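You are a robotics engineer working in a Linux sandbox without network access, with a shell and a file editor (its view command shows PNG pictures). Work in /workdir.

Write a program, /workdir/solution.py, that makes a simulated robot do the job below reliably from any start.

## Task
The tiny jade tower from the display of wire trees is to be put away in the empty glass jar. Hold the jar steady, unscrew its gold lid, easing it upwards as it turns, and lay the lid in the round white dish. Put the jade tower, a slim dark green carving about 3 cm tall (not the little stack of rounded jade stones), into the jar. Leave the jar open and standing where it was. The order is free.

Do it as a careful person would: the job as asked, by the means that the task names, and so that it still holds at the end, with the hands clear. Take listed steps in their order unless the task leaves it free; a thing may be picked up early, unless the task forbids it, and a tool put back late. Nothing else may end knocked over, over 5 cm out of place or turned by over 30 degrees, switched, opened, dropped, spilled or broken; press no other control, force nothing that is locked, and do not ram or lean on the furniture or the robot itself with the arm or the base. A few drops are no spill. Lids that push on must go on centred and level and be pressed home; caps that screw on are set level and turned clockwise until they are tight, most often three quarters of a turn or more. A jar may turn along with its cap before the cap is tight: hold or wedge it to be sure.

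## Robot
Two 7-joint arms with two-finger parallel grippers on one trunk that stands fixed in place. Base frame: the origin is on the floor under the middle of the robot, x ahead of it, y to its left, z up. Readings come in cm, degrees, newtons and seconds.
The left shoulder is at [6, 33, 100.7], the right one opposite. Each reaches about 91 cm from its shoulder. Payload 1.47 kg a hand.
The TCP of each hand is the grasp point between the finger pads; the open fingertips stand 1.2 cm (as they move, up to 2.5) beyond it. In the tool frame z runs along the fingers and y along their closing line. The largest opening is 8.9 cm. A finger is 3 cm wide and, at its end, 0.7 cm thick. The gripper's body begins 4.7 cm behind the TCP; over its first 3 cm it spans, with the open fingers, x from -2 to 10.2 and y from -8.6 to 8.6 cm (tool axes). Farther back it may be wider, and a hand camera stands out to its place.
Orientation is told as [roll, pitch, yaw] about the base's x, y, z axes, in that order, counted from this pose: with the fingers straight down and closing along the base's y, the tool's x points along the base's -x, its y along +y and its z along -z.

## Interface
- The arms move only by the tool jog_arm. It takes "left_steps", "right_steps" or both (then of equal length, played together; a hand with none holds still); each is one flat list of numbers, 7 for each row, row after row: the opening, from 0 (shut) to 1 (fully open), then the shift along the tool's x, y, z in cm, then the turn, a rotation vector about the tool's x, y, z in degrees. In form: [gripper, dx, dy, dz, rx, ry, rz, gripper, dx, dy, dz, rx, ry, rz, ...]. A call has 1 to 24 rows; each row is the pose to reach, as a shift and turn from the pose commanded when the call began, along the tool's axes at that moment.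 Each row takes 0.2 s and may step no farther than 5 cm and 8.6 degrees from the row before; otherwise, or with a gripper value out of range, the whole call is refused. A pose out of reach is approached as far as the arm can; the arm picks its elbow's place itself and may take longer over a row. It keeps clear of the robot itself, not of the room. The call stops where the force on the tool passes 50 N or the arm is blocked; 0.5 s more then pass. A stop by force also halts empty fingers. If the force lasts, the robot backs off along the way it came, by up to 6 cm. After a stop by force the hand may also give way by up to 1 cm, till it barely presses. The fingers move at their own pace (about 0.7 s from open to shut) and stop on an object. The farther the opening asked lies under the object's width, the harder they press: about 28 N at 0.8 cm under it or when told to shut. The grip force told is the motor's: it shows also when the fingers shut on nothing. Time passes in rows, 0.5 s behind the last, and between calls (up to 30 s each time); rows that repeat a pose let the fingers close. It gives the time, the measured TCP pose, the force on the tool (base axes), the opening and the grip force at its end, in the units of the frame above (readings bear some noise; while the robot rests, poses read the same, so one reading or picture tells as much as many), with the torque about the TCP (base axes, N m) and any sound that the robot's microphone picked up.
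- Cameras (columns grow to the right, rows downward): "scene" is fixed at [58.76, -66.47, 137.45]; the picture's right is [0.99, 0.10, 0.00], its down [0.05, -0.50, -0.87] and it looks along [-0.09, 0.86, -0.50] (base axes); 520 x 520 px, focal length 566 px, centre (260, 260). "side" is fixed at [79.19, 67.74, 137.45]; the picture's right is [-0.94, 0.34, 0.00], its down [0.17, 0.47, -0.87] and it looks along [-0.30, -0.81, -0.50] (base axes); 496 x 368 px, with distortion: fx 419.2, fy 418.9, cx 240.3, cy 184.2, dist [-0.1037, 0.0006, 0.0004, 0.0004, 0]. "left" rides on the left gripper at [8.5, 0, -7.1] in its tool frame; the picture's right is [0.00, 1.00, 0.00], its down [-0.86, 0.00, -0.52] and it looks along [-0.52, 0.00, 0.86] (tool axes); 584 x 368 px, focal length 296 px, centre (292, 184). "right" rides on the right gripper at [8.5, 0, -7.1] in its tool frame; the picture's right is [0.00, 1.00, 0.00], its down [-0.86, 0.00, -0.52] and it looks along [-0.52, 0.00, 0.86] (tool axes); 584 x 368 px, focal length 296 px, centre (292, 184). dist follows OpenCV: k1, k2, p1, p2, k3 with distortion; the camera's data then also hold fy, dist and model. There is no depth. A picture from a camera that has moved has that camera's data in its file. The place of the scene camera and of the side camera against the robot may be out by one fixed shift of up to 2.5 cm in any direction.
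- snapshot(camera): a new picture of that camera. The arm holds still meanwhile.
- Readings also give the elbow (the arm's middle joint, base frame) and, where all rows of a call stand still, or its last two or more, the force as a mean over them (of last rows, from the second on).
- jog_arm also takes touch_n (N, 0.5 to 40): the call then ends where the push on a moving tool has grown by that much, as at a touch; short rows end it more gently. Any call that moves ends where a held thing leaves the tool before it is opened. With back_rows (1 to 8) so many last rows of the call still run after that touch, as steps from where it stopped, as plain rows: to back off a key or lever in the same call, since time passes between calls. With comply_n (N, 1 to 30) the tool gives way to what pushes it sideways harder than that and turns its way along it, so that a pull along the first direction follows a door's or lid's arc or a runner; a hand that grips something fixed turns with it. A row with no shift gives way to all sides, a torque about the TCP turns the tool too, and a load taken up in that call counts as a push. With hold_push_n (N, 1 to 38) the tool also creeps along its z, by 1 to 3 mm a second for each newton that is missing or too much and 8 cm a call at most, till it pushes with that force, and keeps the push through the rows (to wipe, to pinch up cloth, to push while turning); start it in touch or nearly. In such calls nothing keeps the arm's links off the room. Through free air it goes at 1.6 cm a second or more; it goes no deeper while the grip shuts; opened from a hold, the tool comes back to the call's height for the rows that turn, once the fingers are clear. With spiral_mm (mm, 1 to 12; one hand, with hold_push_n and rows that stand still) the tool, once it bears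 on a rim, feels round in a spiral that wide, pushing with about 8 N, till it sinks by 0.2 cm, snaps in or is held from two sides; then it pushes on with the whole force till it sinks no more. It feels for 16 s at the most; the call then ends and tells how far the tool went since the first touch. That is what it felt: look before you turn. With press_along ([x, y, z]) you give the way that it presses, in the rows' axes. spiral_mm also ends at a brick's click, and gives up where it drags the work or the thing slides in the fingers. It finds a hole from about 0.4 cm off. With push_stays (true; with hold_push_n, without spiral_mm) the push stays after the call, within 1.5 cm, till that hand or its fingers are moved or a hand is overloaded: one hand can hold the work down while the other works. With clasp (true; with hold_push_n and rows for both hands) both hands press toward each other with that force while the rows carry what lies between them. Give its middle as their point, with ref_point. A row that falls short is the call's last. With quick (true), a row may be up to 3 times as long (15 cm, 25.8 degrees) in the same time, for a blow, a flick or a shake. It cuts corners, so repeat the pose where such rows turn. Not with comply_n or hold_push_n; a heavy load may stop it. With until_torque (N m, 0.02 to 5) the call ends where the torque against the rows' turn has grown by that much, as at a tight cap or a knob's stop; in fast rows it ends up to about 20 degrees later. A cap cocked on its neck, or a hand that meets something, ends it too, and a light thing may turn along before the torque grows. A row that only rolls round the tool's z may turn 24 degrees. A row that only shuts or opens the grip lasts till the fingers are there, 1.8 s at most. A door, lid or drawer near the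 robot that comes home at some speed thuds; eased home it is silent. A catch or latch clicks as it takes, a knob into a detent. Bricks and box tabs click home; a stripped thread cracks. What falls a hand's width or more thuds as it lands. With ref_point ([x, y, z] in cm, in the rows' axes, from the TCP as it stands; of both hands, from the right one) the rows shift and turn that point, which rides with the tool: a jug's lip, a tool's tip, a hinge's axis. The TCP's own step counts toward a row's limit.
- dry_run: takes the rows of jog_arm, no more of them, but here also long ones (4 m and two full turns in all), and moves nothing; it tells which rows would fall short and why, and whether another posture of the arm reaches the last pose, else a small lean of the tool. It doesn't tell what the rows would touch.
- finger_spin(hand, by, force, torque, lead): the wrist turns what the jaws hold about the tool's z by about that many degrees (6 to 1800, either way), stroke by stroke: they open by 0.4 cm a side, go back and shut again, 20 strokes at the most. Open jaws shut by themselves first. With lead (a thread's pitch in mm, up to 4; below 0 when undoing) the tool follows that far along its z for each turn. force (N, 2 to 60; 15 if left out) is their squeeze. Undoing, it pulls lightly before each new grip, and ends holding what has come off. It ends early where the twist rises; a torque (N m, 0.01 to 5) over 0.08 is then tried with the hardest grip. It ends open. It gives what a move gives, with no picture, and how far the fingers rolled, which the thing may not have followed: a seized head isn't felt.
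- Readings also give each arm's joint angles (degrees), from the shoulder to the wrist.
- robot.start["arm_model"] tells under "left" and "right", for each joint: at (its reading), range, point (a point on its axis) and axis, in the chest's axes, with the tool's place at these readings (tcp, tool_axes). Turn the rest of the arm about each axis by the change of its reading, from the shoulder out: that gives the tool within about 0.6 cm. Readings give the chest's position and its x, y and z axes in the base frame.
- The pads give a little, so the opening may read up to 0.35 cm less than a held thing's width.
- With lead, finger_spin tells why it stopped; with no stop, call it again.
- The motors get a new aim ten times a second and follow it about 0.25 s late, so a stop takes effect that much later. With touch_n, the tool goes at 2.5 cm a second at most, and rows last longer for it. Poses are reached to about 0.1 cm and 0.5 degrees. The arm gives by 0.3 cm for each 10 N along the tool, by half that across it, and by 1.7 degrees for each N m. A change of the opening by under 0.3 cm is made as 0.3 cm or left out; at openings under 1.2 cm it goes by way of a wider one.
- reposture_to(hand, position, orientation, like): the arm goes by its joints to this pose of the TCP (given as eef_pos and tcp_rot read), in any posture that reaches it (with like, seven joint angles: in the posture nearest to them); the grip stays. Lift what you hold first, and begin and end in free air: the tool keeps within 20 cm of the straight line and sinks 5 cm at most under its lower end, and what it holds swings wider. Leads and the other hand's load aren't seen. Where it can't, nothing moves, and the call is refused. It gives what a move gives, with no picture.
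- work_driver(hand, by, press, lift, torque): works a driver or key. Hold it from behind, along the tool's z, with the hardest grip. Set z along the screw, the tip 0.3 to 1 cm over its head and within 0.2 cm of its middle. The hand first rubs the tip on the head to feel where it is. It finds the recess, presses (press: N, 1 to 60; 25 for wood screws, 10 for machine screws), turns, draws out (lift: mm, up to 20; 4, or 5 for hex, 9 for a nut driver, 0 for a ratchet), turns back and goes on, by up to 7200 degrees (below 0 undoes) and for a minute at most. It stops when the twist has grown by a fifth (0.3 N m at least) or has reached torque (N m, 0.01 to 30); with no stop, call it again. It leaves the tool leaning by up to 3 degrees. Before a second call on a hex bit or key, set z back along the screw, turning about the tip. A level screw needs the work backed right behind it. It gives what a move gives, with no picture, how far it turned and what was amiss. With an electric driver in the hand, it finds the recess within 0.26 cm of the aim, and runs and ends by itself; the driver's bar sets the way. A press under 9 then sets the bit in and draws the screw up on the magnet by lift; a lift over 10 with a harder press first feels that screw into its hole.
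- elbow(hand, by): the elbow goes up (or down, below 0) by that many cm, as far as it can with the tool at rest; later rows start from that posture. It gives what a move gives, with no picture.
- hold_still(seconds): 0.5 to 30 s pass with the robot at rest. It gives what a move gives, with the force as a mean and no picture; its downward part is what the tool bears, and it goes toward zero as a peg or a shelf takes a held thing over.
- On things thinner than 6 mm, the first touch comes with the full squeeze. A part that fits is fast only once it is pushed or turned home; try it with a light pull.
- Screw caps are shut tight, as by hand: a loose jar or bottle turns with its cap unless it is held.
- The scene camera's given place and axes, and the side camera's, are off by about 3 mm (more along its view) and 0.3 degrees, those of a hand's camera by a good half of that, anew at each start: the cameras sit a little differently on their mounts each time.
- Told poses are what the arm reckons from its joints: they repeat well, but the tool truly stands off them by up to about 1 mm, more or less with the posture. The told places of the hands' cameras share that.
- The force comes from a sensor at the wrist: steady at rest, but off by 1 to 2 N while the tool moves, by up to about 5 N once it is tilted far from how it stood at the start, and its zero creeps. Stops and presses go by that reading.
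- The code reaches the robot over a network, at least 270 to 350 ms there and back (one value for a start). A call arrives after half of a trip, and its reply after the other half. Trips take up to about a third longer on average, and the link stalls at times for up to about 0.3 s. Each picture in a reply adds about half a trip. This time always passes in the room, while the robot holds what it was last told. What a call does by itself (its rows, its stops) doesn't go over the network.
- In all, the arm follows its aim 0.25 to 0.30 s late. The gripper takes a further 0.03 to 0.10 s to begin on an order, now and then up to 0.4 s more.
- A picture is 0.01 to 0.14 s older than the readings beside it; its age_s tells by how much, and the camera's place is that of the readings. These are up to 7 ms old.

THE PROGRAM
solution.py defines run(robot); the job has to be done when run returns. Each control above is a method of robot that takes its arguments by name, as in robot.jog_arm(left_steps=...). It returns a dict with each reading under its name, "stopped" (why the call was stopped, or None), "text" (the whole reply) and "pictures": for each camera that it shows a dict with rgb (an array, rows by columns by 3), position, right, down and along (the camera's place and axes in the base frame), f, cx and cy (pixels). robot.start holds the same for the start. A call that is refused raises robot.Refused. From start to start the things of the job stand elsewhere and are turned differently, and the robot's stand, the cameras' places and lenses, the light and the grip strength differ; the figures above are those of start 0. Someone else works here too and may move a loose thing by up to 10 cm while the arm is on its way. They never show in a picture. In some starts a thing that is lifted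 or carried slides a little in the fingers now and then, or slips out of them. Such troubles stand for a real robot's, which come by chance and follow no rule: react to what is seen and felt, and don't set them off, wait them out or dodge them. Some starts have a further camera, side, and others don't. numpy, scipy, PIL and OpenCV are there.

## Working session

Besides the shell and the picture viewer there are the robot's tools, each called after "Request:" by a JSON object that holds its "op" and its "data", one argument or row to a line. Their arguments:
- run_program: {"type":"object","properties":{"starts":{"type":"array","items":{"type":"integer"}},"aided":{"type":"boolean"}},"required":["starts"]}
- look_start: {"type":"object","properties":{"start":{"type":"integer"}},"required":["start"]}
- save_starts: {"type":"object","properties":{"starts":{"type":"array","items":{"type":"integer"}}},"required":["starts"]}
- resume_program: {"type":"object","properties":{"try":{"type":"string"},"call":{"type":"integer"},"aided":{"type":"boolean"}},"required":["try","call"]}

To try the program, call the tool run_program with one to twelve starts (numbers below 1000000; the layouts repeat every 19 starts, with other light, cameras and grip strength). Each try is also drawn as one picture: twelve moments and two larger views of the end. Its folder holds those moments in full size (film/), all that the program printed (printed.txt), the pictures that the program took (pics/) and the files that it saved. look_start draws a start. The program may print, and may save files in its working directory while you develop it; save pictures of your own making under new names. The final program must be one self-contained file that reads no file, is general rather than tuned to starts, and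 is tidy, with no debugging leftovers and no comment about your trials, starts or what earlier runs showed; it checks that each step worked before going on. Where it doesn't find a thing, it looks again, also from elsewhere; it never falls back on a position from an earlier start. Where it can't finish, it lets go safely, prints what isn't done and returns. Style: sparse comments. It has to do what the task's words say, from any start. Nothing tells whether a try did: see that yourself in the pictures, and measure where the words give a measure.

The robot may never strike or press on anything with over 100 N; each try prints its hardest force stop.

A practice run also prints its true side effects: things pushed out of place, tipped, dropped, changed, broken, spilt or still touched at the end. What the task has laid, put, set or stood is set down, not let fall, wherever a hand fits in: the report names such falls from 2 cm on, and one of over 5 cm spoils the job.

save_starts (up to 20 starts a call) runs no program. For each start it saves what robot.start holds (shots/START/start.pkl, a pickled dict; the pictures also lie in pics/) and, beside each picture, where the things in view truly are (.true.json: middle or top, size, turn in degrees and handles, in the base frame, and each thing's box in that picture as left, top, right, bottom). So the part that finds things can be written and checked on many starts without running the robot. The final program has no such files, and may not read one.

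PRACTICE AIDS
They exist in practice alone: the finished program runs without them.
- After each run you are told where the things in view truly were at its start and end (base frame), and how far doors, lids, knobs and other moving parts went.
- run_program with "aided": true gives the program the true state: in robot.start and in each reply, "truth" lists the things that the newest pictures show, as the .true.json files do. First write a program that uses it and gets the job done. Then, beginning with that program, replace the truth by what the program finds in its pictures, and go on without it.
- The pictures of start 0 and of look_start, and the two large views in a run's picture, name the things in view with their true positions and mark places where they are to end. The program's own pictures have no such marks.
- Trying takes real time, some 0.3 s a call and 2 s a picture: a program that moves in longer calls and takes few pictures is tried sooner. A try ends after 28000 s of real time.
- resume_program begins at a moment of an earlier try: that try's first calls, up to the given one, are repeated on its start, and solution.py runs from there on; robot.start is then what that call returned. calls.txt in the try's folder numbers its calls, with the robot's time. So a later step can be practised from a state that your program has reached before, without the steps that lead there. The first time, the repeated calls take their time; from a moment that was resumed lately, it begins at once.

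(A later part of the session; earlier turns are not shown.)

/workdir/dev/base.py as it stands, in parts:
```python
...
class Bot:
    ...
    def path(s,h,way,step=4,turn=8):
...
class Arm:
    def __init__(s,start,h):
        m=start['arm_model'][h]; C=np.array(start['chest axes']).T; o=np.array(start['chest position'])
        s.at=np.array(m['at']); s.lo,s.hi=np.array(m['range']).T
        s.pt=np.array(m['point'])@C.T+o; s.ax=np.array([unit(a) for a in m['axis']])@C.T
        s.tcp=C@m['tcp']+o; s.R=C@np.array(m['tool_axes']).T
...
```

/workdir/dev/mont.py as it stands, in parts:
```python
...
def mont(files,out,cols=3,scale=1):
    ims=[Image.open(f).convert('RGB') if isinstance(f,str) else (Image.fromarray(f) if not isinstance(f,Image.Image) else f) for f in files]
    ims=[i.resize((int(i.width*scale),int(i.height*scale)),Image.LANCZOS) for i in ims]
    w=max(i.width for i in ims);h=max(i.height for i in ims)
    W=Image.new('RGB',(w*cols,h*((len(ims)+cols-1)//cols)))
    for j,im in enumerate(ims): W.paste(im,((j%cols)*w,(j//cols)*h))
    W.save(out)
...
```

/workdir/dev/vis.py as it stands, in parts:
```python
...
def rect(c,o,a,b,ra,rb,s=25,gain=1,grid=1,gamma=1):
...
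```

View /tmp/m.png

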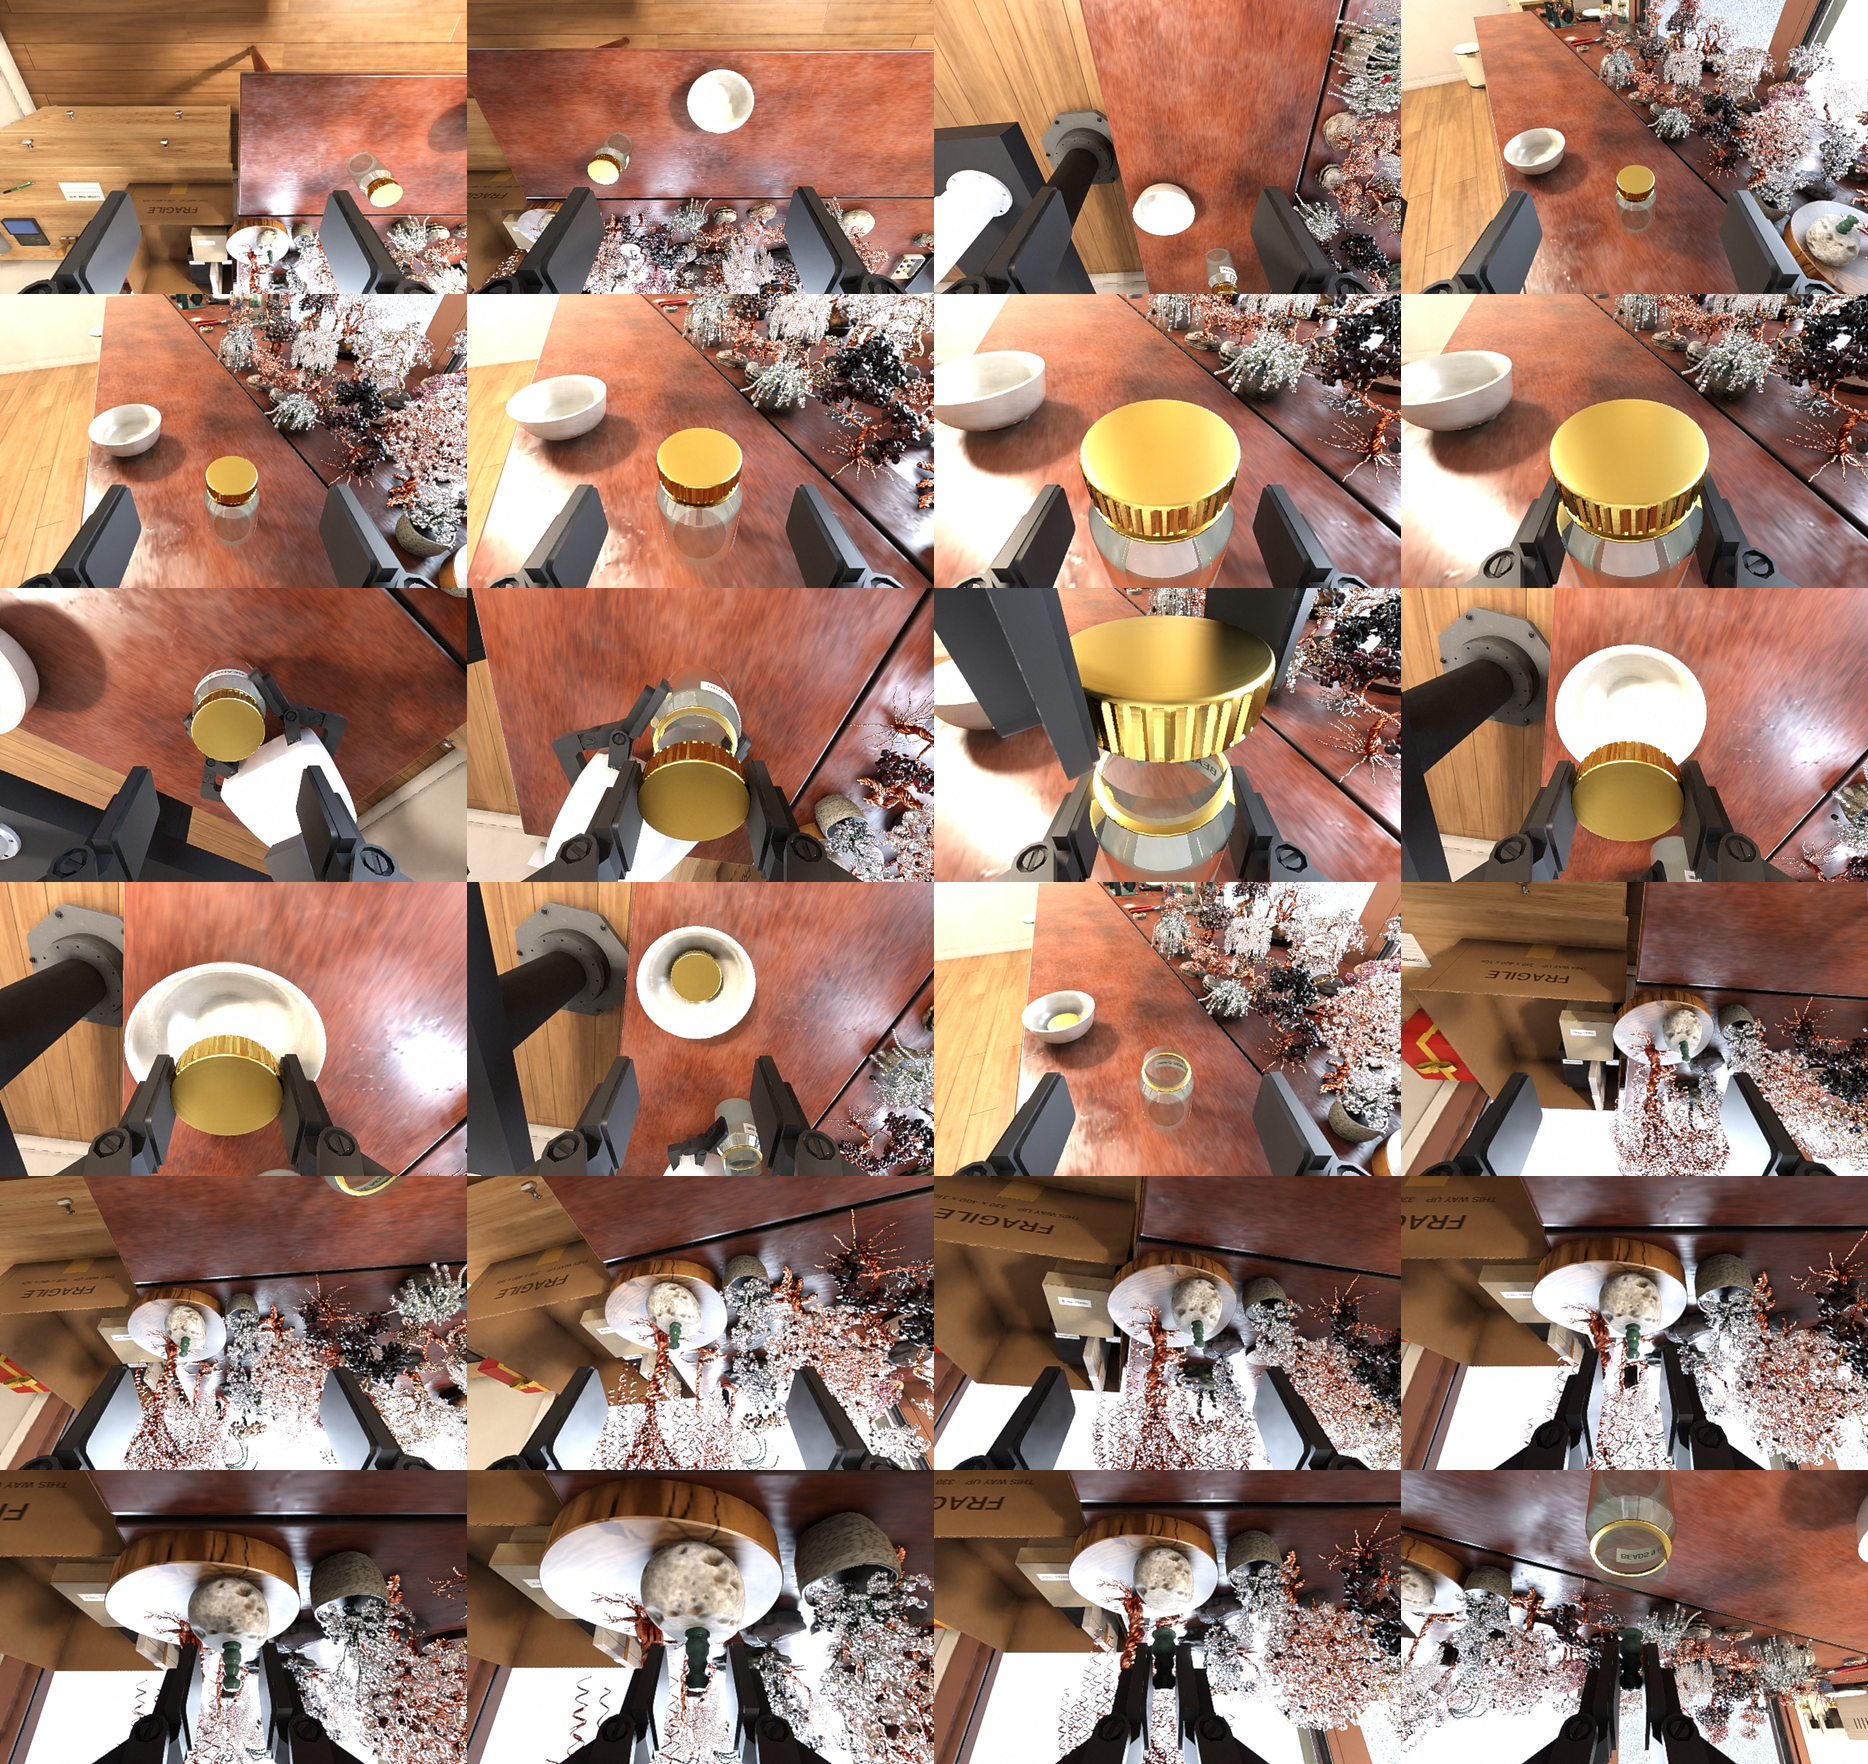

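```bash
cd /workdir && cat > dev/see.py <<'E'
import cv2
import numpy as np

TABLE = 78.0


def project(pic, points):
    d = np.asarray(points, float) - pic['position']
    z = np.maximum(d @ pic['along'], 1e-3)
    x, y = d @ pic['right'] / z, d @ pic['down'] / z
    if 'dist' in pic:
        k1, k2, p1, p2, k3 = pic['dist']
        r = np.minimum(x * x + y * y, 1.5)
        s = 1 + k1 * r + k2 * r * r + k3 * r ** 3
        x, y = (x * s + 2 * p1 * x * y + p2 * (r + 2 * x * x),
                y * s + p1 * (r + 2 * y * y) + 2 * p2 * x * y)
    return np.stack([pic['f'] * x + pic['cx'], pic.get('fy', pic['f']) * y + pic['cy']], -1) - 0.5


def sample(pic, layer, points):
    uv = np.clip(project(pic, points), -9, 9999).astype(np.float32)
    h, w = layer.shape[:2]
    seen = (uv[..., 0] >= 0) & (uv[..., 0] <= w - 1) & (uv[..., 1] >= 0) & (uv[..., 1] <= h - 1)
    return cv2.remap(layer, uv[..., 0], uv[..., 1], cv2.INTER_LINEAR, borderMode=cv2.BORDER_REPLICATE), seen


def spread(layer, kernel):
    return cv2.filter2D(layer.astype(np.float32), -1, kernel.astype(np.float32), borderType=cv2.BORDER_CONSTANT)


def circle_map(pic, z, radius, low, high, res):
    pad = int((radius + 1.6) / res)
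    n = np.ceil((np.subtract(high, low)) / res).astype(int) + 1
    xs, ys = (low[i] + res * np.arange(-pad, n[i] + pad) for i in (0, 1))
    grid = np.stack([*np.meshgrid(xs, ys), np.full((len(ys), len(xs)), z)], -1)
    reach = np.linalg.norm(grid.mean((0, 1)) - pic['position'])
    rgb = cv2.GaussianBlur(np.log(pic['rgb'].astype(np.float32) + 20), (0, 0), max(.6, .4 * res * pic['f'] / reach))
    img, seen = sample(pic, rgb, grid)
    smooth = cv2.GaussianBlur(img, (0, 0), .8)
    gx, gy = (cv2.Sobel(smooth, -1, *d) / (8 * res) for d in ((1, 0), (0, 1)))
    norm = seen / ((gx * gx + gy * gy).sum(-1) + .4 ** 2)
    u, v = np.meshgrid(*[res * np.arange(-pad, pad + 1)] * 2)
    r, a = np.hypot(u, v), 2 * np.arctan2(v, u)
    ring = np.exp(-.5 * ((r - radius) / max(res * .7, .06)) ** 2)
    ring /= ring.sum()
    edge = spread((gx * gx - gy * gy).sum(-1) * norm, ring * np.cos(a)) + spread(2 * (gx * gy).sum(-1) * norm, ring * np.sin(a))
    def mean(layer, r0, r1):
        k = (r >= r0) & (r < r1)
        return (spread(layer * seen, k) / (spread(seen, k) + 1e-3 * k.sum()))[pad:-pad, pad:-pad]
    return grid[pad:-pad, pad:-pad], edge[pad:-pad, pad:-pad], img, mean, spread(seen,ring)[pad:-pad, pad:-pad]
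E
cat > dev/data.py <<'E'
import pickle,glob,json,numpy as np
JAR,LID,DISH,TOW='empty bead jar','lid of the empty bead jar','bead dish','jade carving'
def logs(pattern='runs/009_*'):
    for d in sorted(glob.glob('/workdir/'+pattern),key=lambda s:(s.split('/')[-1][:3],int(s.split('start')[-1]))):
        try: L=pickle.load(open(d+'/log.pkl','rb'))
        except FileNotFoundError: continue
        K={}
        for tag,cam,p,r in L:
            now={t['name']:t for t in r.get('truth',[])}
            K.update(now)
            for k in('position','right','down','along'): p[k]=np.array(p[k],float)
            yield int(d.split('start')[-1]),tag,cam,p,r,dict(K)
def shots():
    for i in range(19):
        s=pickle.load(open(f'/workdir/shots/{i}/start.pkl','rb')); K={}
        for f in glob.glob(f'/workdir/shots/{i}/pics/*.true.json'):
            for t in json.load(open(f))['things']: K[t['name']]=t
        yield i,s,K
E
cat > /tmp/t1.py <<'E'
import sys; sys.path.insert(0,'/workdir/dev')
from see import *; from data import *
import collections
out=collections.defaultdict(list)
for s,tag,cam,p,r,K in logs():
    for name,tags,z,rs in ((LID,('ready','hold13','hold5','hold0','lid'),87.5,(2.45,2.5,2.55,2.6)),(DISH,('park','dish91','dish86','lid in dish'),83,(5.2,5.3,5.4,5.5))):
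        if tag not in tags: continue
        t=np.array(K[name]['centre'][:2])
        for rad in rs:
            g,e,img,mean,vis=circle_map(p,z,rad,t-2,t+2,.06)
            i=np.unravel_index(e.argmax(),e.shape)
            out[name[:4],tag,rad].append((e[i],*(g[i][:2]-t)))
for k,v in sorted(out.items()):
    v=np.array(v); print(k,'score min/med',np.round([v[:,0].min(),np.median(v[:,0])],2),'err mean',np.round(v[:,1:].mean(0),2),'max',np.round(np.linalg.norm(v[:,1:],axis=1).max(),2), 'med',np.round(np.median(np.linalg.norm(v[:,1:],axis=1)),2))
E
time python3 /tmp/t1.py
```

```text
('bead', 'dish86', 5.2) score min/med [0.34 0.4 ] err mean [-0.15  0.14] max 0.8 med 0.38
('bead', 'dish86', 5.3) score min/med [0.37 0.43] err mean [-0.16  0.11] max 0.71 med 0.28
('bead', 'dish86', 5.4) score min/med [0.37 0.48] err mean [-0.09  0.07] max 0.44 med 0.23
('bead', 'dish86', 5.5) score min/med [0.42 0.51] err mean [-0.04 -0.04] max 0.41 med 0.2
('bead', 'dish91', 5.2) score min/med [0.37 0.41] err mean [-0.34  0.04] max 0.84 med 0.43
('bead', 'dish91', 5.3) score min/med [0.36 0.44] err mean [-0.25  0.03] max 0.75 med 0.29
('bead', 'dish91', 5.4) score min/med [0.44 0.53] err mean [-0.06  0.06] max 0.33 med 0.2
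('bead', 'dish91', 5.5) score min/med [0.49 0.63] err mean [ 0.   -0.03] max 0.41 med 0.19
('bead', 'lid in dish', 5.2) score min/med [0.53 0.63] err mean [ 0.13 -0.45] max 0.89 med 0.49
('bead', 'lid in dish', 5.3) score min/med [0.59 0.65] err mean [-0.01 -0.39] max 0.74 med 0.47
('bead', 'lid in dish', 5.4) score min/med [0.61 0.78] err mean [-0.08 -0.17] max 0.68 med 0.23
('bead', 'lid in dish', 5.5) score min/med [0.78 0.96] err mean [ 0.03 -0.05] max 0.4 med 0.21
('bead', 'park', 5.2) score min/med [0.26 0.54] err mean [-0.18 -0.2 ] max 1.13 med 0.44
('bead', 'park', 5.3) score min/med [0.26 0.68] err mean [-0.07 -0.28] max 0.8 med 0.39
('bead', 'park', 5.4) score min/med [0.27 0.81] err mean [ 0.01 -0.09] max 0.58 med 0.26
('bead', 'park', 5.5) score min/med [0.26 0.93] err mean [ 0.03 -0.08] max 0.52 med 0.26
('lid ', 'hold0', 2.45) score min/med [0.41 0.54] err mean [0.26 0.35] max 1.0 med 0.52
('lid ', 'hold0', 2.5) score min/med [0.41 0.59] err mean [0.2  0.31] max 0.94 med 0.46
('lid ', 'hold0', 2.55) score min/med [0.46 0.66] err mean [0.21 0.28] max 0.89 med 0.45
('lid ', 'hold0', 2.6) score min/med [0.5  0.73] err mean [0.16 0.26] max 0.86 med 0.41
('lid ', 'hold13', 2.45) score min/med [0.65 0.72] err mean [0.1 0.2] max 0.7 med 0.35
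('lid ', 'hold13', 2.5) score min/med [0.71 0.79] err mean [0.08 0.17] max 0.56 med 0.35
('lid ', 'hold13', 2.55) score min/med [0.79 0.85] err mean [0.02 0.16] max 0.53 med 0.3
('lid ', 'hold13', 2.6) score min/med [0.82 0.89] err mean [0.05 0.14] max 0.52 med 0.26
('lid ', 'hold5', 2.45) score min/med [0.53 0.63] err mean [0.18 0.28] max 0.72 med 0.4
('lid ', 'hold5', 2.5) score min/med [0.65 0.71] err mean [0.1 0.2] max 0.67 med 0.34
('lid ', 'hold5', 2.55) score min/med [0.74 0.83] err mean [0.1  0.19] max 0.67 med 0.35
('lid ', 'hold5', 2.6) score min/med [0.8  0.89] err mean [0.07 0.18] max 0.53 med 0.33
('lid ', 'lid', 2.45) score min/med [0.47 0.64] err mean [-0.16 -0.11] max 0.74 med 0.24
('lid ', 'lid', 2.5) score min/med [0.62 0.77] err mean [-0.14 -0.14] max 0.46 med 0.23
('lid ', 'lid', 2.55) score min/med [0.77 0.83] err mean [-0.13 -0.12] max 0.52 med 0.23
('lid ', 'lid', 2.6) score min/med [0.81 0.87] err mean [-0.1 -0.1] max 0.52 med 0.19
('lid ', 'ready', 2.45) score min/med [0.19 0.71] err mean [0.16 0.19] max 2.06 med 0.43
('lid ', 'ready', 2.5) score min/med [0.19 0.77] err mean [0.13 0.16] max 2.07 med 0.36
('lid ', 'ready', 2.55) score min/med [0.2 0.8] err mean [0.14 0.15] max 2.08 med 0.36
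('lid ', 'ready', 2.6) score min/med [0.2 0.8] err mean [0.19 0.09] max 2.1 med 0.34
real	0m8.091s
user	0m7.834s
sys	0m0.327s
```

```bash
cd /workdir && cat > /tmp/t1.py <<'E'
import sys; sys.path.insert(0,'/workdir/dev')
from see import *; from data import *
import collections
out=collections.defaultdict(list)
for s,tag,cam,p,r,K in logs():
    for name,tags,zs,rs in ((LID,('hold13','hold5','hold0','lid'),(87.5,87.6,87.7),(2.6,2.65,2.7)),(DISH,('park','dish91','dish86','lid in dish'),(82.9,83.1),(5.45,5.55,5.65))):
        if tag not in tags: continue
        t=np.array(K[name]['centre'][:2])
        for rad in rs:
          for z in zs:
            g,e,img,mean,vis=circle_map(p,z,rad,t-2,t+2,.06)
            i=np.unravel_index(e.argmax(),e.shape)
            out[name[:4],tag,rad,z].append((e[i],*(g[i][:2]-t)))
for k,v in sorted(out.items()):
    v=np.array(v); print(*k,'| sc',np.round([v[:,0].min(),np.median(v[:,0])],2),'mean',np.round(v[:,1:].mean(0),2),'max',np.round(np.linalg.norm(v[:,1:],axis=1).max(),2), 'med',np.round(np.median(np.linalg.norm(v[:,1:],axis=1)),2))
print(np.round(out['lid ','hold5',2.65,87.6],2).T);print(np.round(out['lid ','hold0',2.65,87.6],2).T);print(np.round(out['lid ','lid',2.65,87.6],2).T)
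E
time python3 /tmp/t1.py
```

```text
bead dish86 5.45 82.9 | sc [0.37 0.48] mean [-0.08 -0.01] max 0.38 med 0.19
bead dish86 5.45 83.1 | sc [0.42 0.51] mean [-0.07  0.04] max 0.43 med 0.16
bead dish86 5.55 82.9 | sc [0.41 0.51] mean [-0.03 -0.11] max 0.41 med 0.2
bead dish86 5.55 83.1 | sc [0.45 0.54] mean [ 0.01 -0.07] max 0.37 med 0.22
bead dish86 5.65 82.9 | sc [0.45 0.53] mean [ 0.04 -0.22] max 0.43 med 0.26
bead dish86 5.65 83.1 | sc [0.41 0.5 ] mean [ 0.03 -0.18] max 0.38 med 0.23
bead dish91 5.45 82.9 | sc [0.44 0.54] mean [-0.04 -0.01] max 0.32 med 0.18
bead dish91 5.45 83.1 | sc [0.48 0.61] mean [-0.01  0.03] max 0.38 med 0.2
bead dish91 5.55 82.9 | sc [0.5  0.64] mean [ 0.03 -0.1 ] max 0.41 med 0.19
bead dish91 5.55 83.1 | sc [0.6  0.66] mean [ 0.03 -0.06] max 0.35 med 0.18
bead dish91 5.65 82.9 | sc [0.61 0.64] mean [ 0.05 -0.18] max 0.41 med 0.2
bead dish91 5.65 83.1 | sc [0.5  0.58] mean [ 0.02 -0.15] max 0.4 med 0.19
bead lid in dish 5.45 82.9 | sc [0.62 0.82] mean [-0.02 -0.13] max 0.68 med 0.24
bead lid in dish 5.45 83.1 | sc [0.69 0.93] mean [-0.   -0.01] max 0.39 med 0.21
bead lid in dish 5.55 82.9 | sc [0.85 0.97] mean [ 0.03 -0.09] max 0.43 med 0.21
bead lid in dish 5.55 83.1 | sc [0.95 0.97] mean [ 0.01 -0.03] max 0.4 med 0.19
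bead lid in dish 5.65 82.9 | sc [0.91 0.95] mean [ 0.02 -0.13] max 0.43 med 0.17
bead lid in dish 5.65 83.1 | sc [0.8  0.86] mean [-0.   -0.05] max 0.4 med 0.19
bead park 5.45 82.9 | sc [0.26 0.87] mean [ 0.05 -0.15] max 0.66 med 0.31
bead park 5.45 83.1 | sc [0.26 0.91] mean [0.03 0.02] max 0.69 med 0.28
bead park 5.55 82.9 | sc [0.26 0.95] mean [ 0.06 -0.19] max 0.71 med 0.3
bead park 5.55 83.1 | sc [0.26 0.95] mean [ 0.02 -0.03] max 0.43 med 0.24
bead park 5.65 82.9 | sc [0.27 0.94] mean [ 0.07 -0.26] max 0.79 med 0.31
bead park 5.65 83.1 | sc [0.27 0.93] mean [ 0.06 -0.1 ] max 0.52 med 0.22
lid  hold0 2.6 87.5 | sc [0.5  0.73] mean [0.16 0.26] max 0.86 med 0.41
lid  hold0 2.6 87.6 | sc [0.57 0.78] mean [0.05 0.11] max 0.54 med 0.27
lid  hold0 2.6 87.7 | sc [0.55 0.83] mean [0.01 0.01] max 0.71 med 0.26
lid  hold0 2.65 87.5 | sc [0.57 0.78] mean [0.08 0.23] max 0.66 med 0.37
lid  hold0 2.65 87.6 | sc [0.54 0.83] mean [0.05 0.11] max 0.58 med 0.27
lid  hold0 2.65 87.7 | sc [0.46 0.83] mean [ 0.02 -0.02] max 0.88 med 0.26
lid  hold0 2.7 87.5 | sc [0.54 0.83] mean [0.1  0.22] max 0.65 med 0.35
lid  hold0 2.7 87.6 | sc [0.45 0.83] mean [0.06 0.08] max 0.82 med 0.28
lid  hold0 2.7 87.7 | sc [0.39 0.75] mean [ 0.02 -0.06] max 0.99 med 0.27
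lid  hold13 2.6 87.5 | sc [0.82 0.89] mean [0.05 0.14] max 0.52 med 0.26
lid  hold13 2.6 87.6 | sc [0.83 0.9 ] mean [0.04 0.06] max 0.5 med 0.26
lid  hold13 2.6 87.7 | sc [0.84 0.91] mean [ 0.01 -0.04] max 0.57 med 0.27
lid  hold13 2.65 87.5 | sc [0.86 0.91] mean [0.09 0.12] max 0.52 med 0.27
lid  hold13 2.65 87.6 | sc [0.85 0.9 ] mean [0.06 0.05] max 0.5 med 0.27
lid  hold13 2.65 87.7 | sc [0.83 0.9 ] mean [ 0.02 -0.04] max 0.57 med 0.27
lid  hold13 2.7 87.5 | sc [0.78 0.88] mean [0.09 0.13] max 0.52 med 0.29
lid  hold13 2.7 87.6 | sc [0.74 0.86] mean [0.07 0.06] max 0.46 med 0.29
lid  hold13 2.7 87.7 | sc [0.68 0.83] mean [ 0.03 -0.03] max 0.57 med 0.27
lid  hold5 2.6 87.5 | sc [0.8  0.89] mean [0.07 0.18] max 0.53 med 0.33
lid  hold5 2.6 87.6 | sc [0.82 0.89] mean [0.05 0.08] max 0.51 med 0.29
lid  hold5 2.6 87.7 | sc [0.82 0.91] mean [ 0.02 -0.03] max 0.63 med 0.26
lid  hold5 2.65 87.5 | sc [0.83 0.91] mean [0.08 0.16] max 0.52 med 0.33
lid  hold5 2.65 87.6 | sc [0.75 0.9 ] mean [0.06 0.06] max 0.51 med 0.29
lid  hold5 2.65 87.7 | sc [0.66 0.88] mean [ 0.03 -0.03] max 0.63 med 0.27
lid  hold5 2.7 87.5 | sc [0.66 0.88] mean [0.11 0.16] max 0.52 med 0.34
lid  hold5 2.7 87.6 | sc [0.55 0.85] mean [0.06 0.07] max 0.51 med 0.31
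lid  hold5 2.7 87.7 | sc [0.47 0.78] mean [ 0.01 -0.02] max 0.59 med 0.27
lid  lid 2.6 87.5 | sc [0.81 0.87] mean [-0.1 -0.1] max 0.52 med 0.19
lid  lid 2.6 87.6 | sc [0.83 0.88] mean [-0.04 -0.05] max 0.45 med 0.21
lid  lid 2.6 87.7 | sc [0.83 0.88] mean [ 0.02 -0.01] max 0.38 med 0.19
lid  lid 2.65 87.5 | sc [0.81 0.87] mean [-0.08 -0.09] max 0.45 med 0.19
lid  lid 2.65 87.6 | sc [0.77 0.86] mean [-0.04 -0.06] max 0.39 med 0.18
lid  lid 2.65 87.7 | sc [0.73 0.84] mean [ 0.01 -0.02] max 0.32 med 0.18
lid  lid 2.7 87.5 | sc [0.69 0.82] mean [-0.1 -0.1] max 0.45 med 0.19
lid  lid 2.7 87.6 | sc [0.63 0.79] mean [-0.05 -0.07] max 0.39 med 0.18
lid  lid 2.7 87.7 | sc [0.61 0.74] mean [ 0.01 -0.02] max 0.51 med 0.2
[[ 0.92  0.93  0.75  0.92  0.89  0.92  0.8   0.9   0.87  0.93  0.83  0.9 ]
 [ 0.16  0.1   0.1  -0.2  -0.08  0.16 -0.08  0.22  0.22  0.16 -0.02 -0.02]
 [ 0.28 -0.14  0.04  0.04  0.04 -0.2  -0.5  -0.14  0.28  0.34  0.4   0.34]]
[[ 0.86  0.87  0.61  0.87  0.91  0.8   0.54  0.83  0.76  0.82  0.71  0.86]
 [ 0.16  0.1   0.1  -0.2  -0.14  0.22 -0.14  0.22  0.16  0.1   0.04 -0.02]
 [ 0.34 -0.08  0.04  0.04  0.1  -0.14 -0.56 -0.02  0.4   0.46  0.52  0.28]]
[[ 0.86  0.78  0.89  0.84  0.89  0.88  0.87  0.84  0.86  0.85  0.91  0.77]
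 [-0.02  0.1  -0.2  -0.2  -0.38  0.16 -0.08 -0.02  0.04 -0.14  0.04  0.22]
 [-0.32 -0.08  0.04  0.16 -0.08  0.04  0.04 -0.14 -0.14 -0.2  -0.02 -0.02]]
real	0m14.914s
user	0m14.235s
sys	0m0.606s
```

```bash
cd /workdir && cat > /tmp/t2.py <<'E'
import sys; sys.path.insert(0,'/workdir/dev')
from see import *; from data import *
import collections,time
def feats(p,name,low,high,res,z=None):
    z0,rad={LID:(87.65,2.63),DISH:(83.1,5.55)}[name]
    g,e,img,mean,vis=circle_map(p,z or z0,rad,low,high,res)
    R,G,B=np.moveaxis(img,-1,0)
    if name==LID: c=G-.7*R-.3*B; c=G-(.62*R+.38*B); ins=mean(c,0,rad-.3); out=mean(c,rad+.4,rad+1.5)
    else: c=B-R; ins=mean(c,rad-1.5,rad-.3); out=mean(c,rad+.4,rad+1.5)
    L=img.mean(-1)
    return g,e,ins,out,mean(L,0,rad-.3),vis
def items():
    for i,s,K in shots():
        for cam,p in s['pictures'].items(): yield i,'start',cam,p,K
    for s,tag,cam,p,r,K in logs():
        if tag in('park','ready','hold13','lid','dish91','dish86'): yield s,tag,cam,p,K
rows=collections.defaultdict(list)
t0=time.time()
for s,tag,cam,p,K in items():
    for name in (LID,DISH):
        if name==LID and tag.startswith('dish'): continue
        t=np.array(K[name]['centre'][:2])
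        g,e,ins,out,L,vis=feats(p,name,(30,-25),(80,65),.16)
        d=np.linalg.norm(g[...,:2]-t,axis=-1); lim=1 if cam in('left','right') else 5
        i=np.unravel_index(np.where(d<lim,e,-1).argmax(),e.shape)
        j=np.unravel_index(np.where(d>6,e,-1).argmax(),e.shape)
        rows[name[:4],tag,cam].append((s,e[i],vis[i],ins[i],out[i],L[i],d[i],e[j],ins[j],out[j],L[j]))
print(time.time()-t0)
np.set_printoptions(linewidth=200,suppress=True)
pickle.dump(rows,open('/tmp/rows.pkl','wb'))
for k,v in sorted(rows.items()):
    v=np.array(v); ok=v[:,1]>.55
    print(*k,len(v),'true>.55:',ok.sum(),'scores',np.round(np.sort(v[:,1]),2)[:6],'false max',np.round(np.sort(v[:,7])[-3:],2), 'in',np.round([v[ok,3].min(),v[ok,3].max()],2) if ok.any() else '','in-out',np.round((v[ok,3]-v[ok,4]).min(),2) if ok.any() else '','L',np.round(v[ok,5].min(),2) if ok.any() else '','d',np.round(v[ok,6].max(),1) if ok.any() else '')
E
python3 /tmp/t2.py
```

```text
29.535913705825806
bead dish86 left 12 true>.55: 2 scores [0.39 0.4  0.44 0.44 0.45 0.48] false max [0.3  0.31 0.33] in [-0.4  -0.36] in-out 0.21 L 4.96 d 0.4
bead dish91 left 12 true>.55: 12 scores [0.58 0.59 0.61 0.62 0.63 0.63] false max [0.5  0.61 0.69] in [-0.38 -0.23] in-out 0.26 L 5.25 d 0.4
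bead hold13 right 12 true>.55: 12 scores [0.66 0.78 0.82 0.84 0.85 0.85] false max [0.32 0.32 0.34] in [-0.17 -0.04] in-out 0.31 L 5.16 d 0.9
bead lid left 12 true>.55: 2 scores [0. 0. 0. 0. 0. 0.] false max [0.34 0.35 0.38] in [-0.18 -0.04] in-out 0.46 L 5.45 d 0.1
bead park left 12 true>.55: 10 scores [0.24 0.54 0.86 0.88 0.9  0.91] false max [0.34 0.36 0.36] in [-0.1  -0.02] in-out 0.54 L 5.47 d 0.4
bead ready right 12 true>.55: 12 scores [0.81 0.83 0.85 0.86 0.87 0.87] false max [0.31 0.33 0.35] in [-0.2  -0.06] in-out 0.28 L 5.18 d 0.6
bead start left 19 true>.55: 18 scores [0.04 0.64 0.64 0.67 0.69 0.7 ] false max [0.37 0.39 0.4 ] in [-0.14 -0.  ] in-out 0.13 L 5.25 d 0.5
bead start right 19 true>.55: 7 scores [0. 0. 0. 0. 0. 0.] false max [0.4  0.4  0.42] in [-0.09 -0.  ] in-out 0.12 L 5.4 d 0.5
bead start scene 19 true>.55: 19 scores [0.79 0.82 0.85 0.86 0.87 0.88] false max [0.36 0.41 0.46] in [-0.32 -0.01] in-out 0.17 L 5.08 d 2.8
bead start side 19 true>.55: 19 scores [0.74 0.75 0.81 0.84 0.85 0.85] false max [0.45 0.45 0.48] in [-0.25 -0.05] in-out 0.37 L 5.03 d 1.8
lid  hold13 right 12 true>.55: 12 scores [0.79 0.83 0.84 0.84 0.85 0.85] false max [0.47 0.49 0.49] in [0.09 0.13] in-out 0.24 L 4.86 d 0.5
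lid  lid left 12 true>.55: 12 scores [0.67 0.73 0.74 0.76 0.77 0.8 ] false max [0.45 0.47 0.48] in [0.1  0.14] in-out 0.13 L 4.78 d 0.4
lid  park left 12 true>.55: 4 scores [-0.  0.  0.  0.  0.  0.] false max [0.46 0.47 0.51] in [0.1  0.12] in-out 0.19 L 4.75 d 0.6
lid  ready right 12 true>.55: 7 scores [0.14 0.29 0.34 0.44 0.45 0.78] false max [0.43 0.46 0.48] in [0.09 0.12] in-out 0.22 L 4.74 d 0.4
lid  start left 19 true>.55: 15 scores [0.1  0.43 0.44 0.54 0.69 0.71] false max [0.48 0.49 0.52] in [0.   0.13] in-out 0.01 L 5.1 d 0.7
lid  start right 19 true>.55: 17 scores [0.22 0.47 0.59 0.67 0.75 0.76] false max [0.44 0.45 0.48] in [-0.01  0.13] in-out 0.01 L 5.01 d 0.6
lid  start scene 19 true>.55: 18 scores [0.51 0.57 0.57 0.61 0.67 0.67] false max [0.55 0.55 0.56] in [0.   0.13] in-out 0.03 L 4.55 d 3.1
lid  start side 19 true>.55: 17 scores [0.49 0.53 0.56 0.62 0.7  0.71] false max [0.57 0.6  0.63] in [0.   0.14] in-out 0.0 L 4.35 d 2.6
```

```bash
cd /workdir && cat > /tmp/t3.py <<'E'
import sys; sys.path.insert(0,'/workdir/dev')
from data import *; from vis import *
ims={}
for s,tag,cam,p,r,K in logs():
    if tag in('left jar','mouth93','mouth90','before','inside') and s in(0,2,3,5,6,8,9,11):
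        t=np.array(K[JAR]['centre'])*[1,1,0]+[0,0,85.8]
        im=rect(p,t,np.array([0,-1.,0]),np.array([-1.,0,0]),(-4.5,4.5),(-4.5,4.5),s=26,grid=0)
        ims[tag,s]=im
mont([ims[t,s] for t in('left jar','mouth93','mouth90','before','inside') for s in(0,2,3,5,6,8,9,11)],'/tmp/m.png',8,1)
E
python3 /tmp/t3.py
```

```text
(no output)
```

View /tmp/m.png

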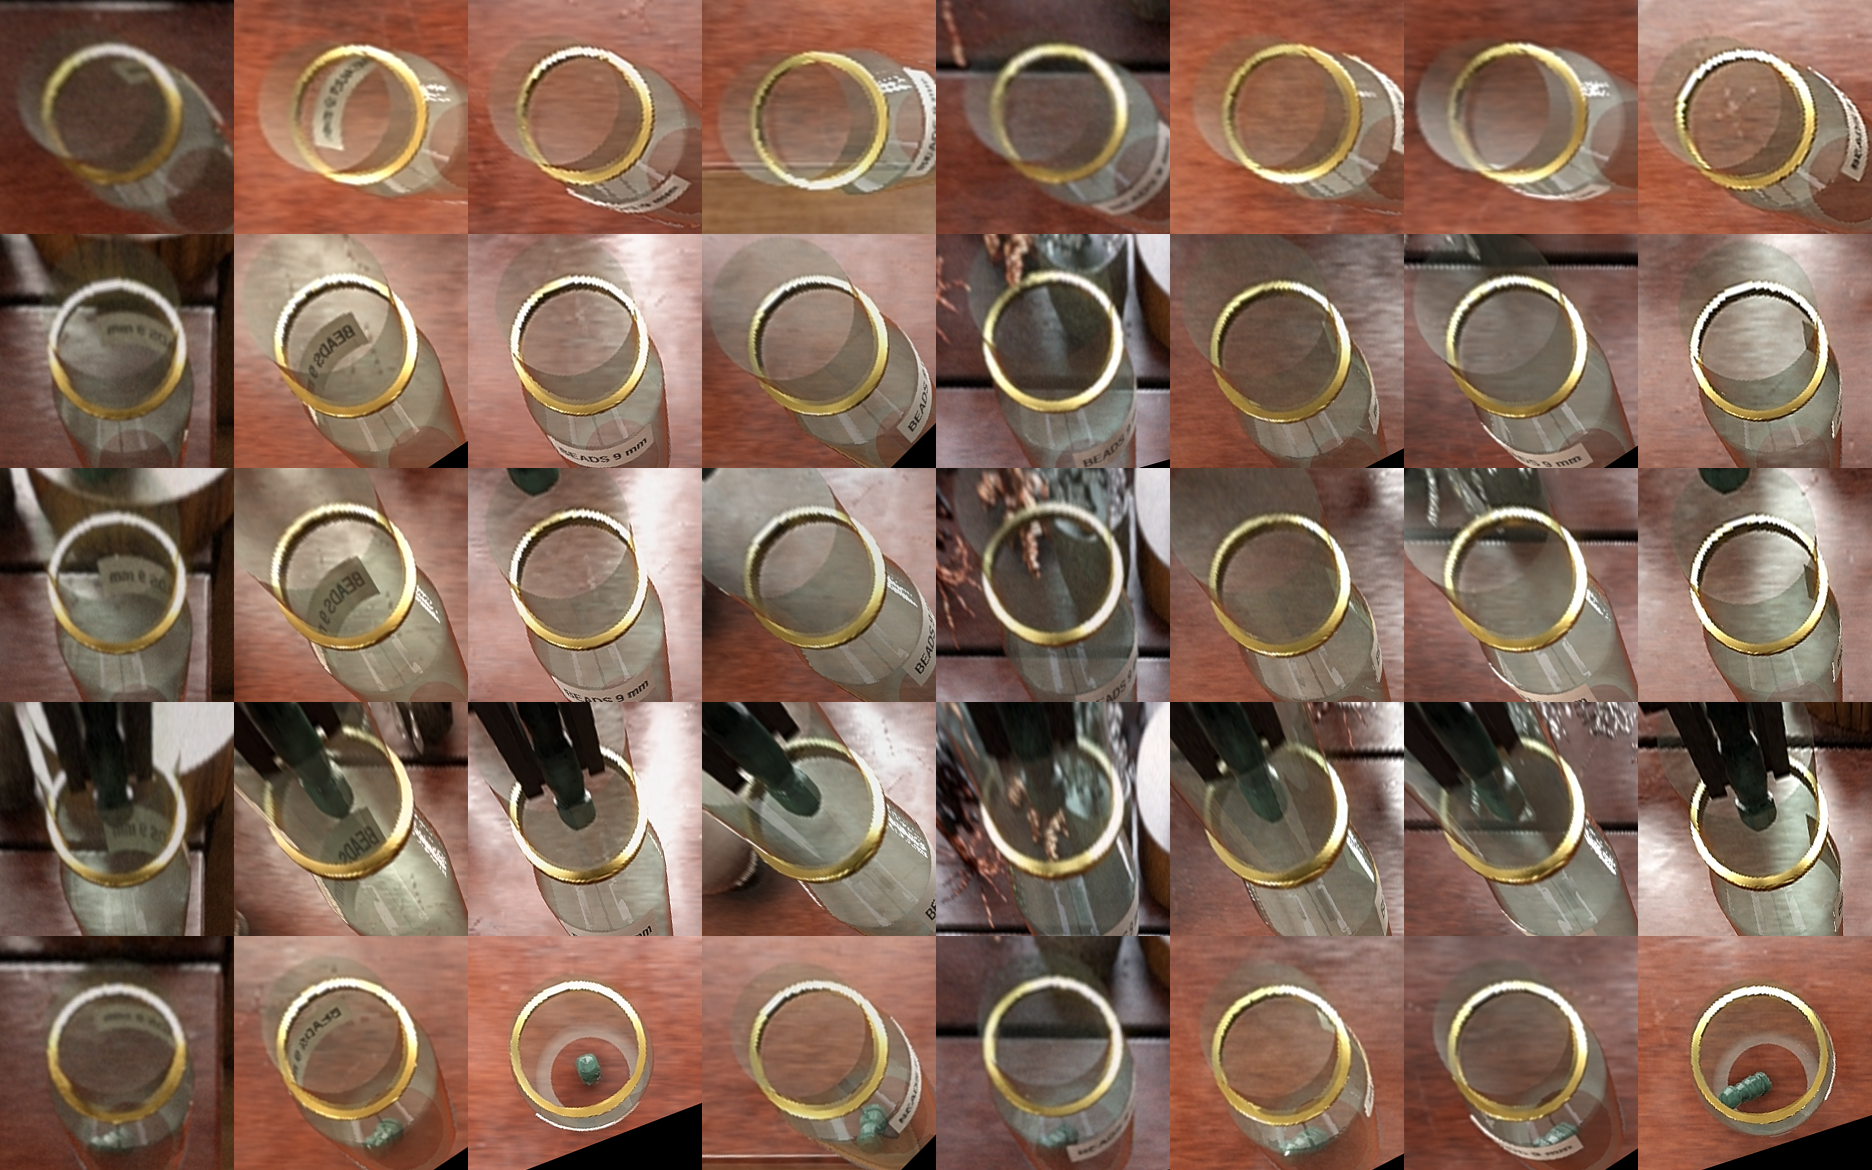

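```bash
cd /workdir && cat > dev/see.py <<'E'
import cv2
import numpy as np

TABLE = 78.0


def project(pic, points):
    d = np.asarray(points, float) - pic['position']
    z = np.maximum(d @ pic['along'], 1e-3)
    x, y = d @ pic['right'] / z, d @ pic['down'] / z
    if 'dist' in pic:
        k1, k2, p1, p2, k3 = pic['dist']
        r = np.minimum(x * x + y * y, 1.5)
        s = 1 + k1 * r + k2 * r * r + k3 * r ** 3
        x, y = (x * s + 2 * p1 * x * y + p2 * (r + 2 * x * x),
                y * s + p1 * (r + 2 * y * y) + 2 * p2 * x * y)
    return np.stack([pic['f'] * x + pic['cx'], pic.get('fy', pic['f']) * y + pic['cy']], -1) - 0.5


def sample(pic, layer, points):
    uv = np.clip(project(pic, points), -9, 9999).astype(np.float32)
    h, w = layer.shape[:2]
    seen = (uv[..., 0] >= 0) & (uv[..., 0] <= w - 1) & (uv[..., 1] >= 0) & (uv[..., 1] <= h - 1)
    return cv2.remap(layer, uv[..., 0], uv[..., 1], cv2.INTER_LINEAR, borderMode=cv2.BORDER_REPLICATE), seen


def spread(layer, kernel):
    return cv2.filter2D(layer.astype(np.float32), -1, kernel.astype(np.float32), borderType=cv2.BORDER_CONSTANT)


def log_rgb(pic, blur):
    return cv2.GaussianBlur(np.log(pic['rgb'].astype(np.float32) + 20), (0, 0), blur)


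def gold(img):
    r, g, b = np.moveaxis(img, -1, 0)
    return ((g - .62 * r - .38 * b > .03) & (r > g - .03) & (g > 4.2)) | (np.minimum(r, g) > 5.45)


def white(img):
    r, g, b = np.moveaxis(img, -1, 0)
    return (b - r > -.35) & (g - r > -.15) & (g > 4.7)


LID = ((2.63,), (0, 2.3), gold)
DISH = ((5.55,), (4.3, 5.3), white)
COLLAR = ((2.3, 2.65), (2.38, 2.58), gold)


def circle_map(pic, kind, z, low, high, res):
    radii, band, colour = kind
    pad = int((max(radii) + .6) / res)
    n = np.ceil(np.subtract(high, low) / res).astype(int) + 1
    xs, ys = (low[i] + res * np.arange(-pad, n[i] + pad) for i in (0, 1))
    grid = np.stack([*np.meshgrid(xs, ys), np.full((len(ys), len(xs)), z)], -1)
    reach = np.linalg.norm(grid.mean((0, 1)) - pic['position'])
    img, seen = sample(pic, log_rgb(pic, max(.6, .4 * res * pic['f'] / reach)), grid)
    smooth = cv2.GaussianBlur(img, (0, 0), .8)
    gx, gy = (cv2.Sobel(smooth, -1, *d) / (8 * res) for d in ((1, 0), (0, 1)))
    norm = seen / ((gx * gx + gy * gy).sum(-1) + .16)
    u, v = np.meshgrid(*[res * np.arange(-pad, pad + 1)] * 2)
    r, angle = np.hypot(u, v), 2 * np.arctan2(v, u)
    ring = sum(np.exp(-.5 * ((r - radius) / max(.7 * res, .06)) ** 2) for radius in radii)
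    ring /= ring.sum()
    edge = (spread((gx * gx - gy * gy).sum(-1) * norm, ring * np.cos(angle))
            + spread(2 * (gx * gy).sum(-1) * norm, ring * np.sin(angle)))
    inside = (r >= band[0]) & (r <= band[1])
    share = spread(colour(img) & seen, inside / inside.sum())
    cut = np.s_[pad:-pad, pad:-pad]
    return grid[cut], edge[cut], share[cut]
E
cat > /tmp/t2.py <<'E'
import sys; sys.path.insert(0,'/workdir/dev')
import see
from see import circle_map; from data import *
import collections,time
def items():
    for i,s,K in shots():
        for cam,p in s['pictures'].items():
            yield i,'start',cam,p,K,'lid'
            yield i,'start',cam,p,K,'dish'
    for s,tag,cam,p,r,K in logs():
        if tag in('park','ready','hold13','lid'): yield s,tag,cam,p,K,'lid'
        if tag in('park','ready','dish91','dish86','lid in dish'): yield s,tag,cam,p,K,'dish'
        if tag in('left jar','mouth93','mouth90','before','inside','end','hold13'): yield s,tag,cam,p,K,'collar'
        if tag in('lid in dish','end','dish91'): yield s,tag,cam,p,K,'lidD'
rows=collections.defaultdict(list)
for s,tag,cam,p,K,what in items():
        name,kind,z={'lid':(LID,see.LID,87.65),'dish':(DISH,see.DISH,83.1),'collar':(JAR,see.COLLAR,86.0),'lidD':(LID,see.LID,80.2)}[what]
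        t=np.array(K[name]['centre'][:2])
        g,e,sh=circle_map(p,kind,z,(30,-25),(80,65),.15)
        sc=e*np.clip(sh/.6,0,1)
        d=np.linalg.norm(g[...,:2]-t,axis=-1); lim=1 if cam in('left','right') else 5
        i=np.unravel_index(np.where(d<lim,sc,-1).argmax(),e.shape)
        j=np.unravel_index(np.where(d>max(lim,2.5),sc,-1).argmax(),e.shape)
        rows[what,tag,cam].append((s,sc[i],sh[i],d[i],sc[j],d[j]))
np.set_printoptions(linewidth=200,suppress=True)
for k,v in sorted(rows.items()):
    v=np.array(v); ok=v[:,1]>.5
    print(*k,ok.sum(),'/',len(v),np.round(np.sort(v[:,1]),2)[:6],'false',np.round(np.sort(v[:,4])[-3:],2), 'share',np.round(v[ok,2].min(),2) if ok.any() else '','d',np.round([np.median(v[ok,3]),v[ok,3].max()],2) if ok.any() else '')
E
python3 /tmp/t2.py
```

```text
collar before right 3 / 12 [0.22 0.29 0.3  0.33 0.39 0.39] false [0.25 0.27 0.32] share 0.61 d [0.29 0.35]
collar end scene 3 / 12 [0.   0.11 0.28 0.3  0.31 0.31] false [0.64 0.68 0.68] share 0.61 d [1.25 1.68]
collar hold13 right 1 / 12 [0.31 0.35 0.36 0.36 0.37 0.4 ] false [0.28 0.34 0.4 ] share 1.0 d [0.89 0.89]
collar inside right 12 / 12 [0.73 0.75 0.75 0.76 0.77 0.77] false [0.27 0.29 0.36] share 0.61 d [0.13 0.39]
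collar left jar right 12 / 12 [0.61 0.62 0.62 0.67 0.67 0.68] false [0.3 0.3 0.4] share 0.6 d [0.24 0.63]
collar mouth90 right 12 / 12 [0.54 0.64 0.64 0.64 0.64 0.65] false [0.21 0.22 0.25] share 0.42 d [0.24 0.6 ]
collar mouth93 right 11 / 12 [-0.    0.59  0.62  0.65  0.67  0.68] false [0.23 0.24 0.25] share 0.49 d [0.16 0.51]
dish dish86 left 5 / 12 [0.4  0.41 0.43 0.45 0.46 0.48] false [0.17 0.18 0.19] share 0.58 d [0.11 0.2 ]
dish dish91 left 12 / 12 [0.58 0.6  0.62 0.63 0.63 0.64] false [0.23 0.32 0.41] share 0.72 d [0.2  0.36]
dish lid in dish left 12 / 12 [0.93 0.95 0.96 0.96 0.96 0.96] false [0.3  0.3  0.31] share 0.93 d [0.19 0.46]
dish park left 11 / 12 [0.03 0.55 0.86 0.88 0.9  0.92] false [0.29 0.31 0.32] share 0.7 d [0.21 0.46]
dish ready right 12 / 12 [0.81 0.85 0.85 0.87 0.87 0.87] false [0.32 0.32 0.34] share 0.99 d [0.3  0.76]
dish start left 18 / 19 [0.   0.64 0.65 0.68 0.71 0.72] false [0.31 0.36 0.36] share 0.81 d [0.27 0.57]
dish start right 7 / 19 [0. 0. 0. 0. 0. 0.] false [0.34 0.37 0.39] share 0.74 d [0.36 0.5 ]
dish start scene 19 / 19 [0.74 0.8  0.82 0.85 0.87 0.88] false [0.24 0.27 0.29] share 0.52 d [1.43 2.75]
dish start side 19 / 19 [0.74 0.75 0.82 0.85 0.85 0.86] false [0.25 0.26 0.26] share 0.93 d [0.86 1.79]
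lid hold13 right 12 / 12 [0.81 0.84 0.85 0.86 0.86 0.86] false [0.36 0.4  0.4 ] share 1.0 d [0.28 0.5 ]
lid lid left 12 / 12 [0.7  0.76 0.76 0.78 0.79 0.81] false [0.45 0.46 0.48] share 1.0 d [0.19 0.36]
lid park left 4 / 12 [0. 0. 0. 0. 0. 0.] false [0.34 0.42 0.42] share 0.99 d [0.52 0.58]
lid ready right 7 / 12 [0.   0.1  0.14 0.16 0.37 0.78] false [0.29 0.29 0.3 ] share 1.0 d [0.25 0.32]
lid start left 16 / 19 [0.02 0.44 0.46 0.54 0.7  0.72] false [0.38 0.39 0.44] share 0.92 d [0.3  0.56]
lid start right 17 / 19 [0.08 0.48 0.61 0.69 0.75 0.76] false [0.37 0.37 0.41] share 0.97 d [0.25 0.71]
lid start scene 19 / 19 [0.52 0.57 0.59 0.62 0.68 0.69] false [0.35 0.37 0.51] share 1.0 d [1.52 3.19]
lid start side 18 / 19 [0.5  0.55 0.56 0.62 0.7  0.72] false [0.33 0.34 0.41] share 0.98 d [1.01 2.75]
lidD dish91 left 0 / 12 [0.07 0.11 0.12 0.13 0.14 0.15] false [0.36 0.36 0.4 ] share  d 
lidD end scene 7 / 12 [0.01 0.15 0.15 0.34 0.43 0.7 ] false [0.35 0.37 0.43] share 0.95 d [1.13 2.17]
lidD lid in dish left 12 / 12 [0.78 0.79 0.8  0.8  0.8  0.81] false [0.37 0.41 0.44] share 1.0 d [0.19 0.45]
```

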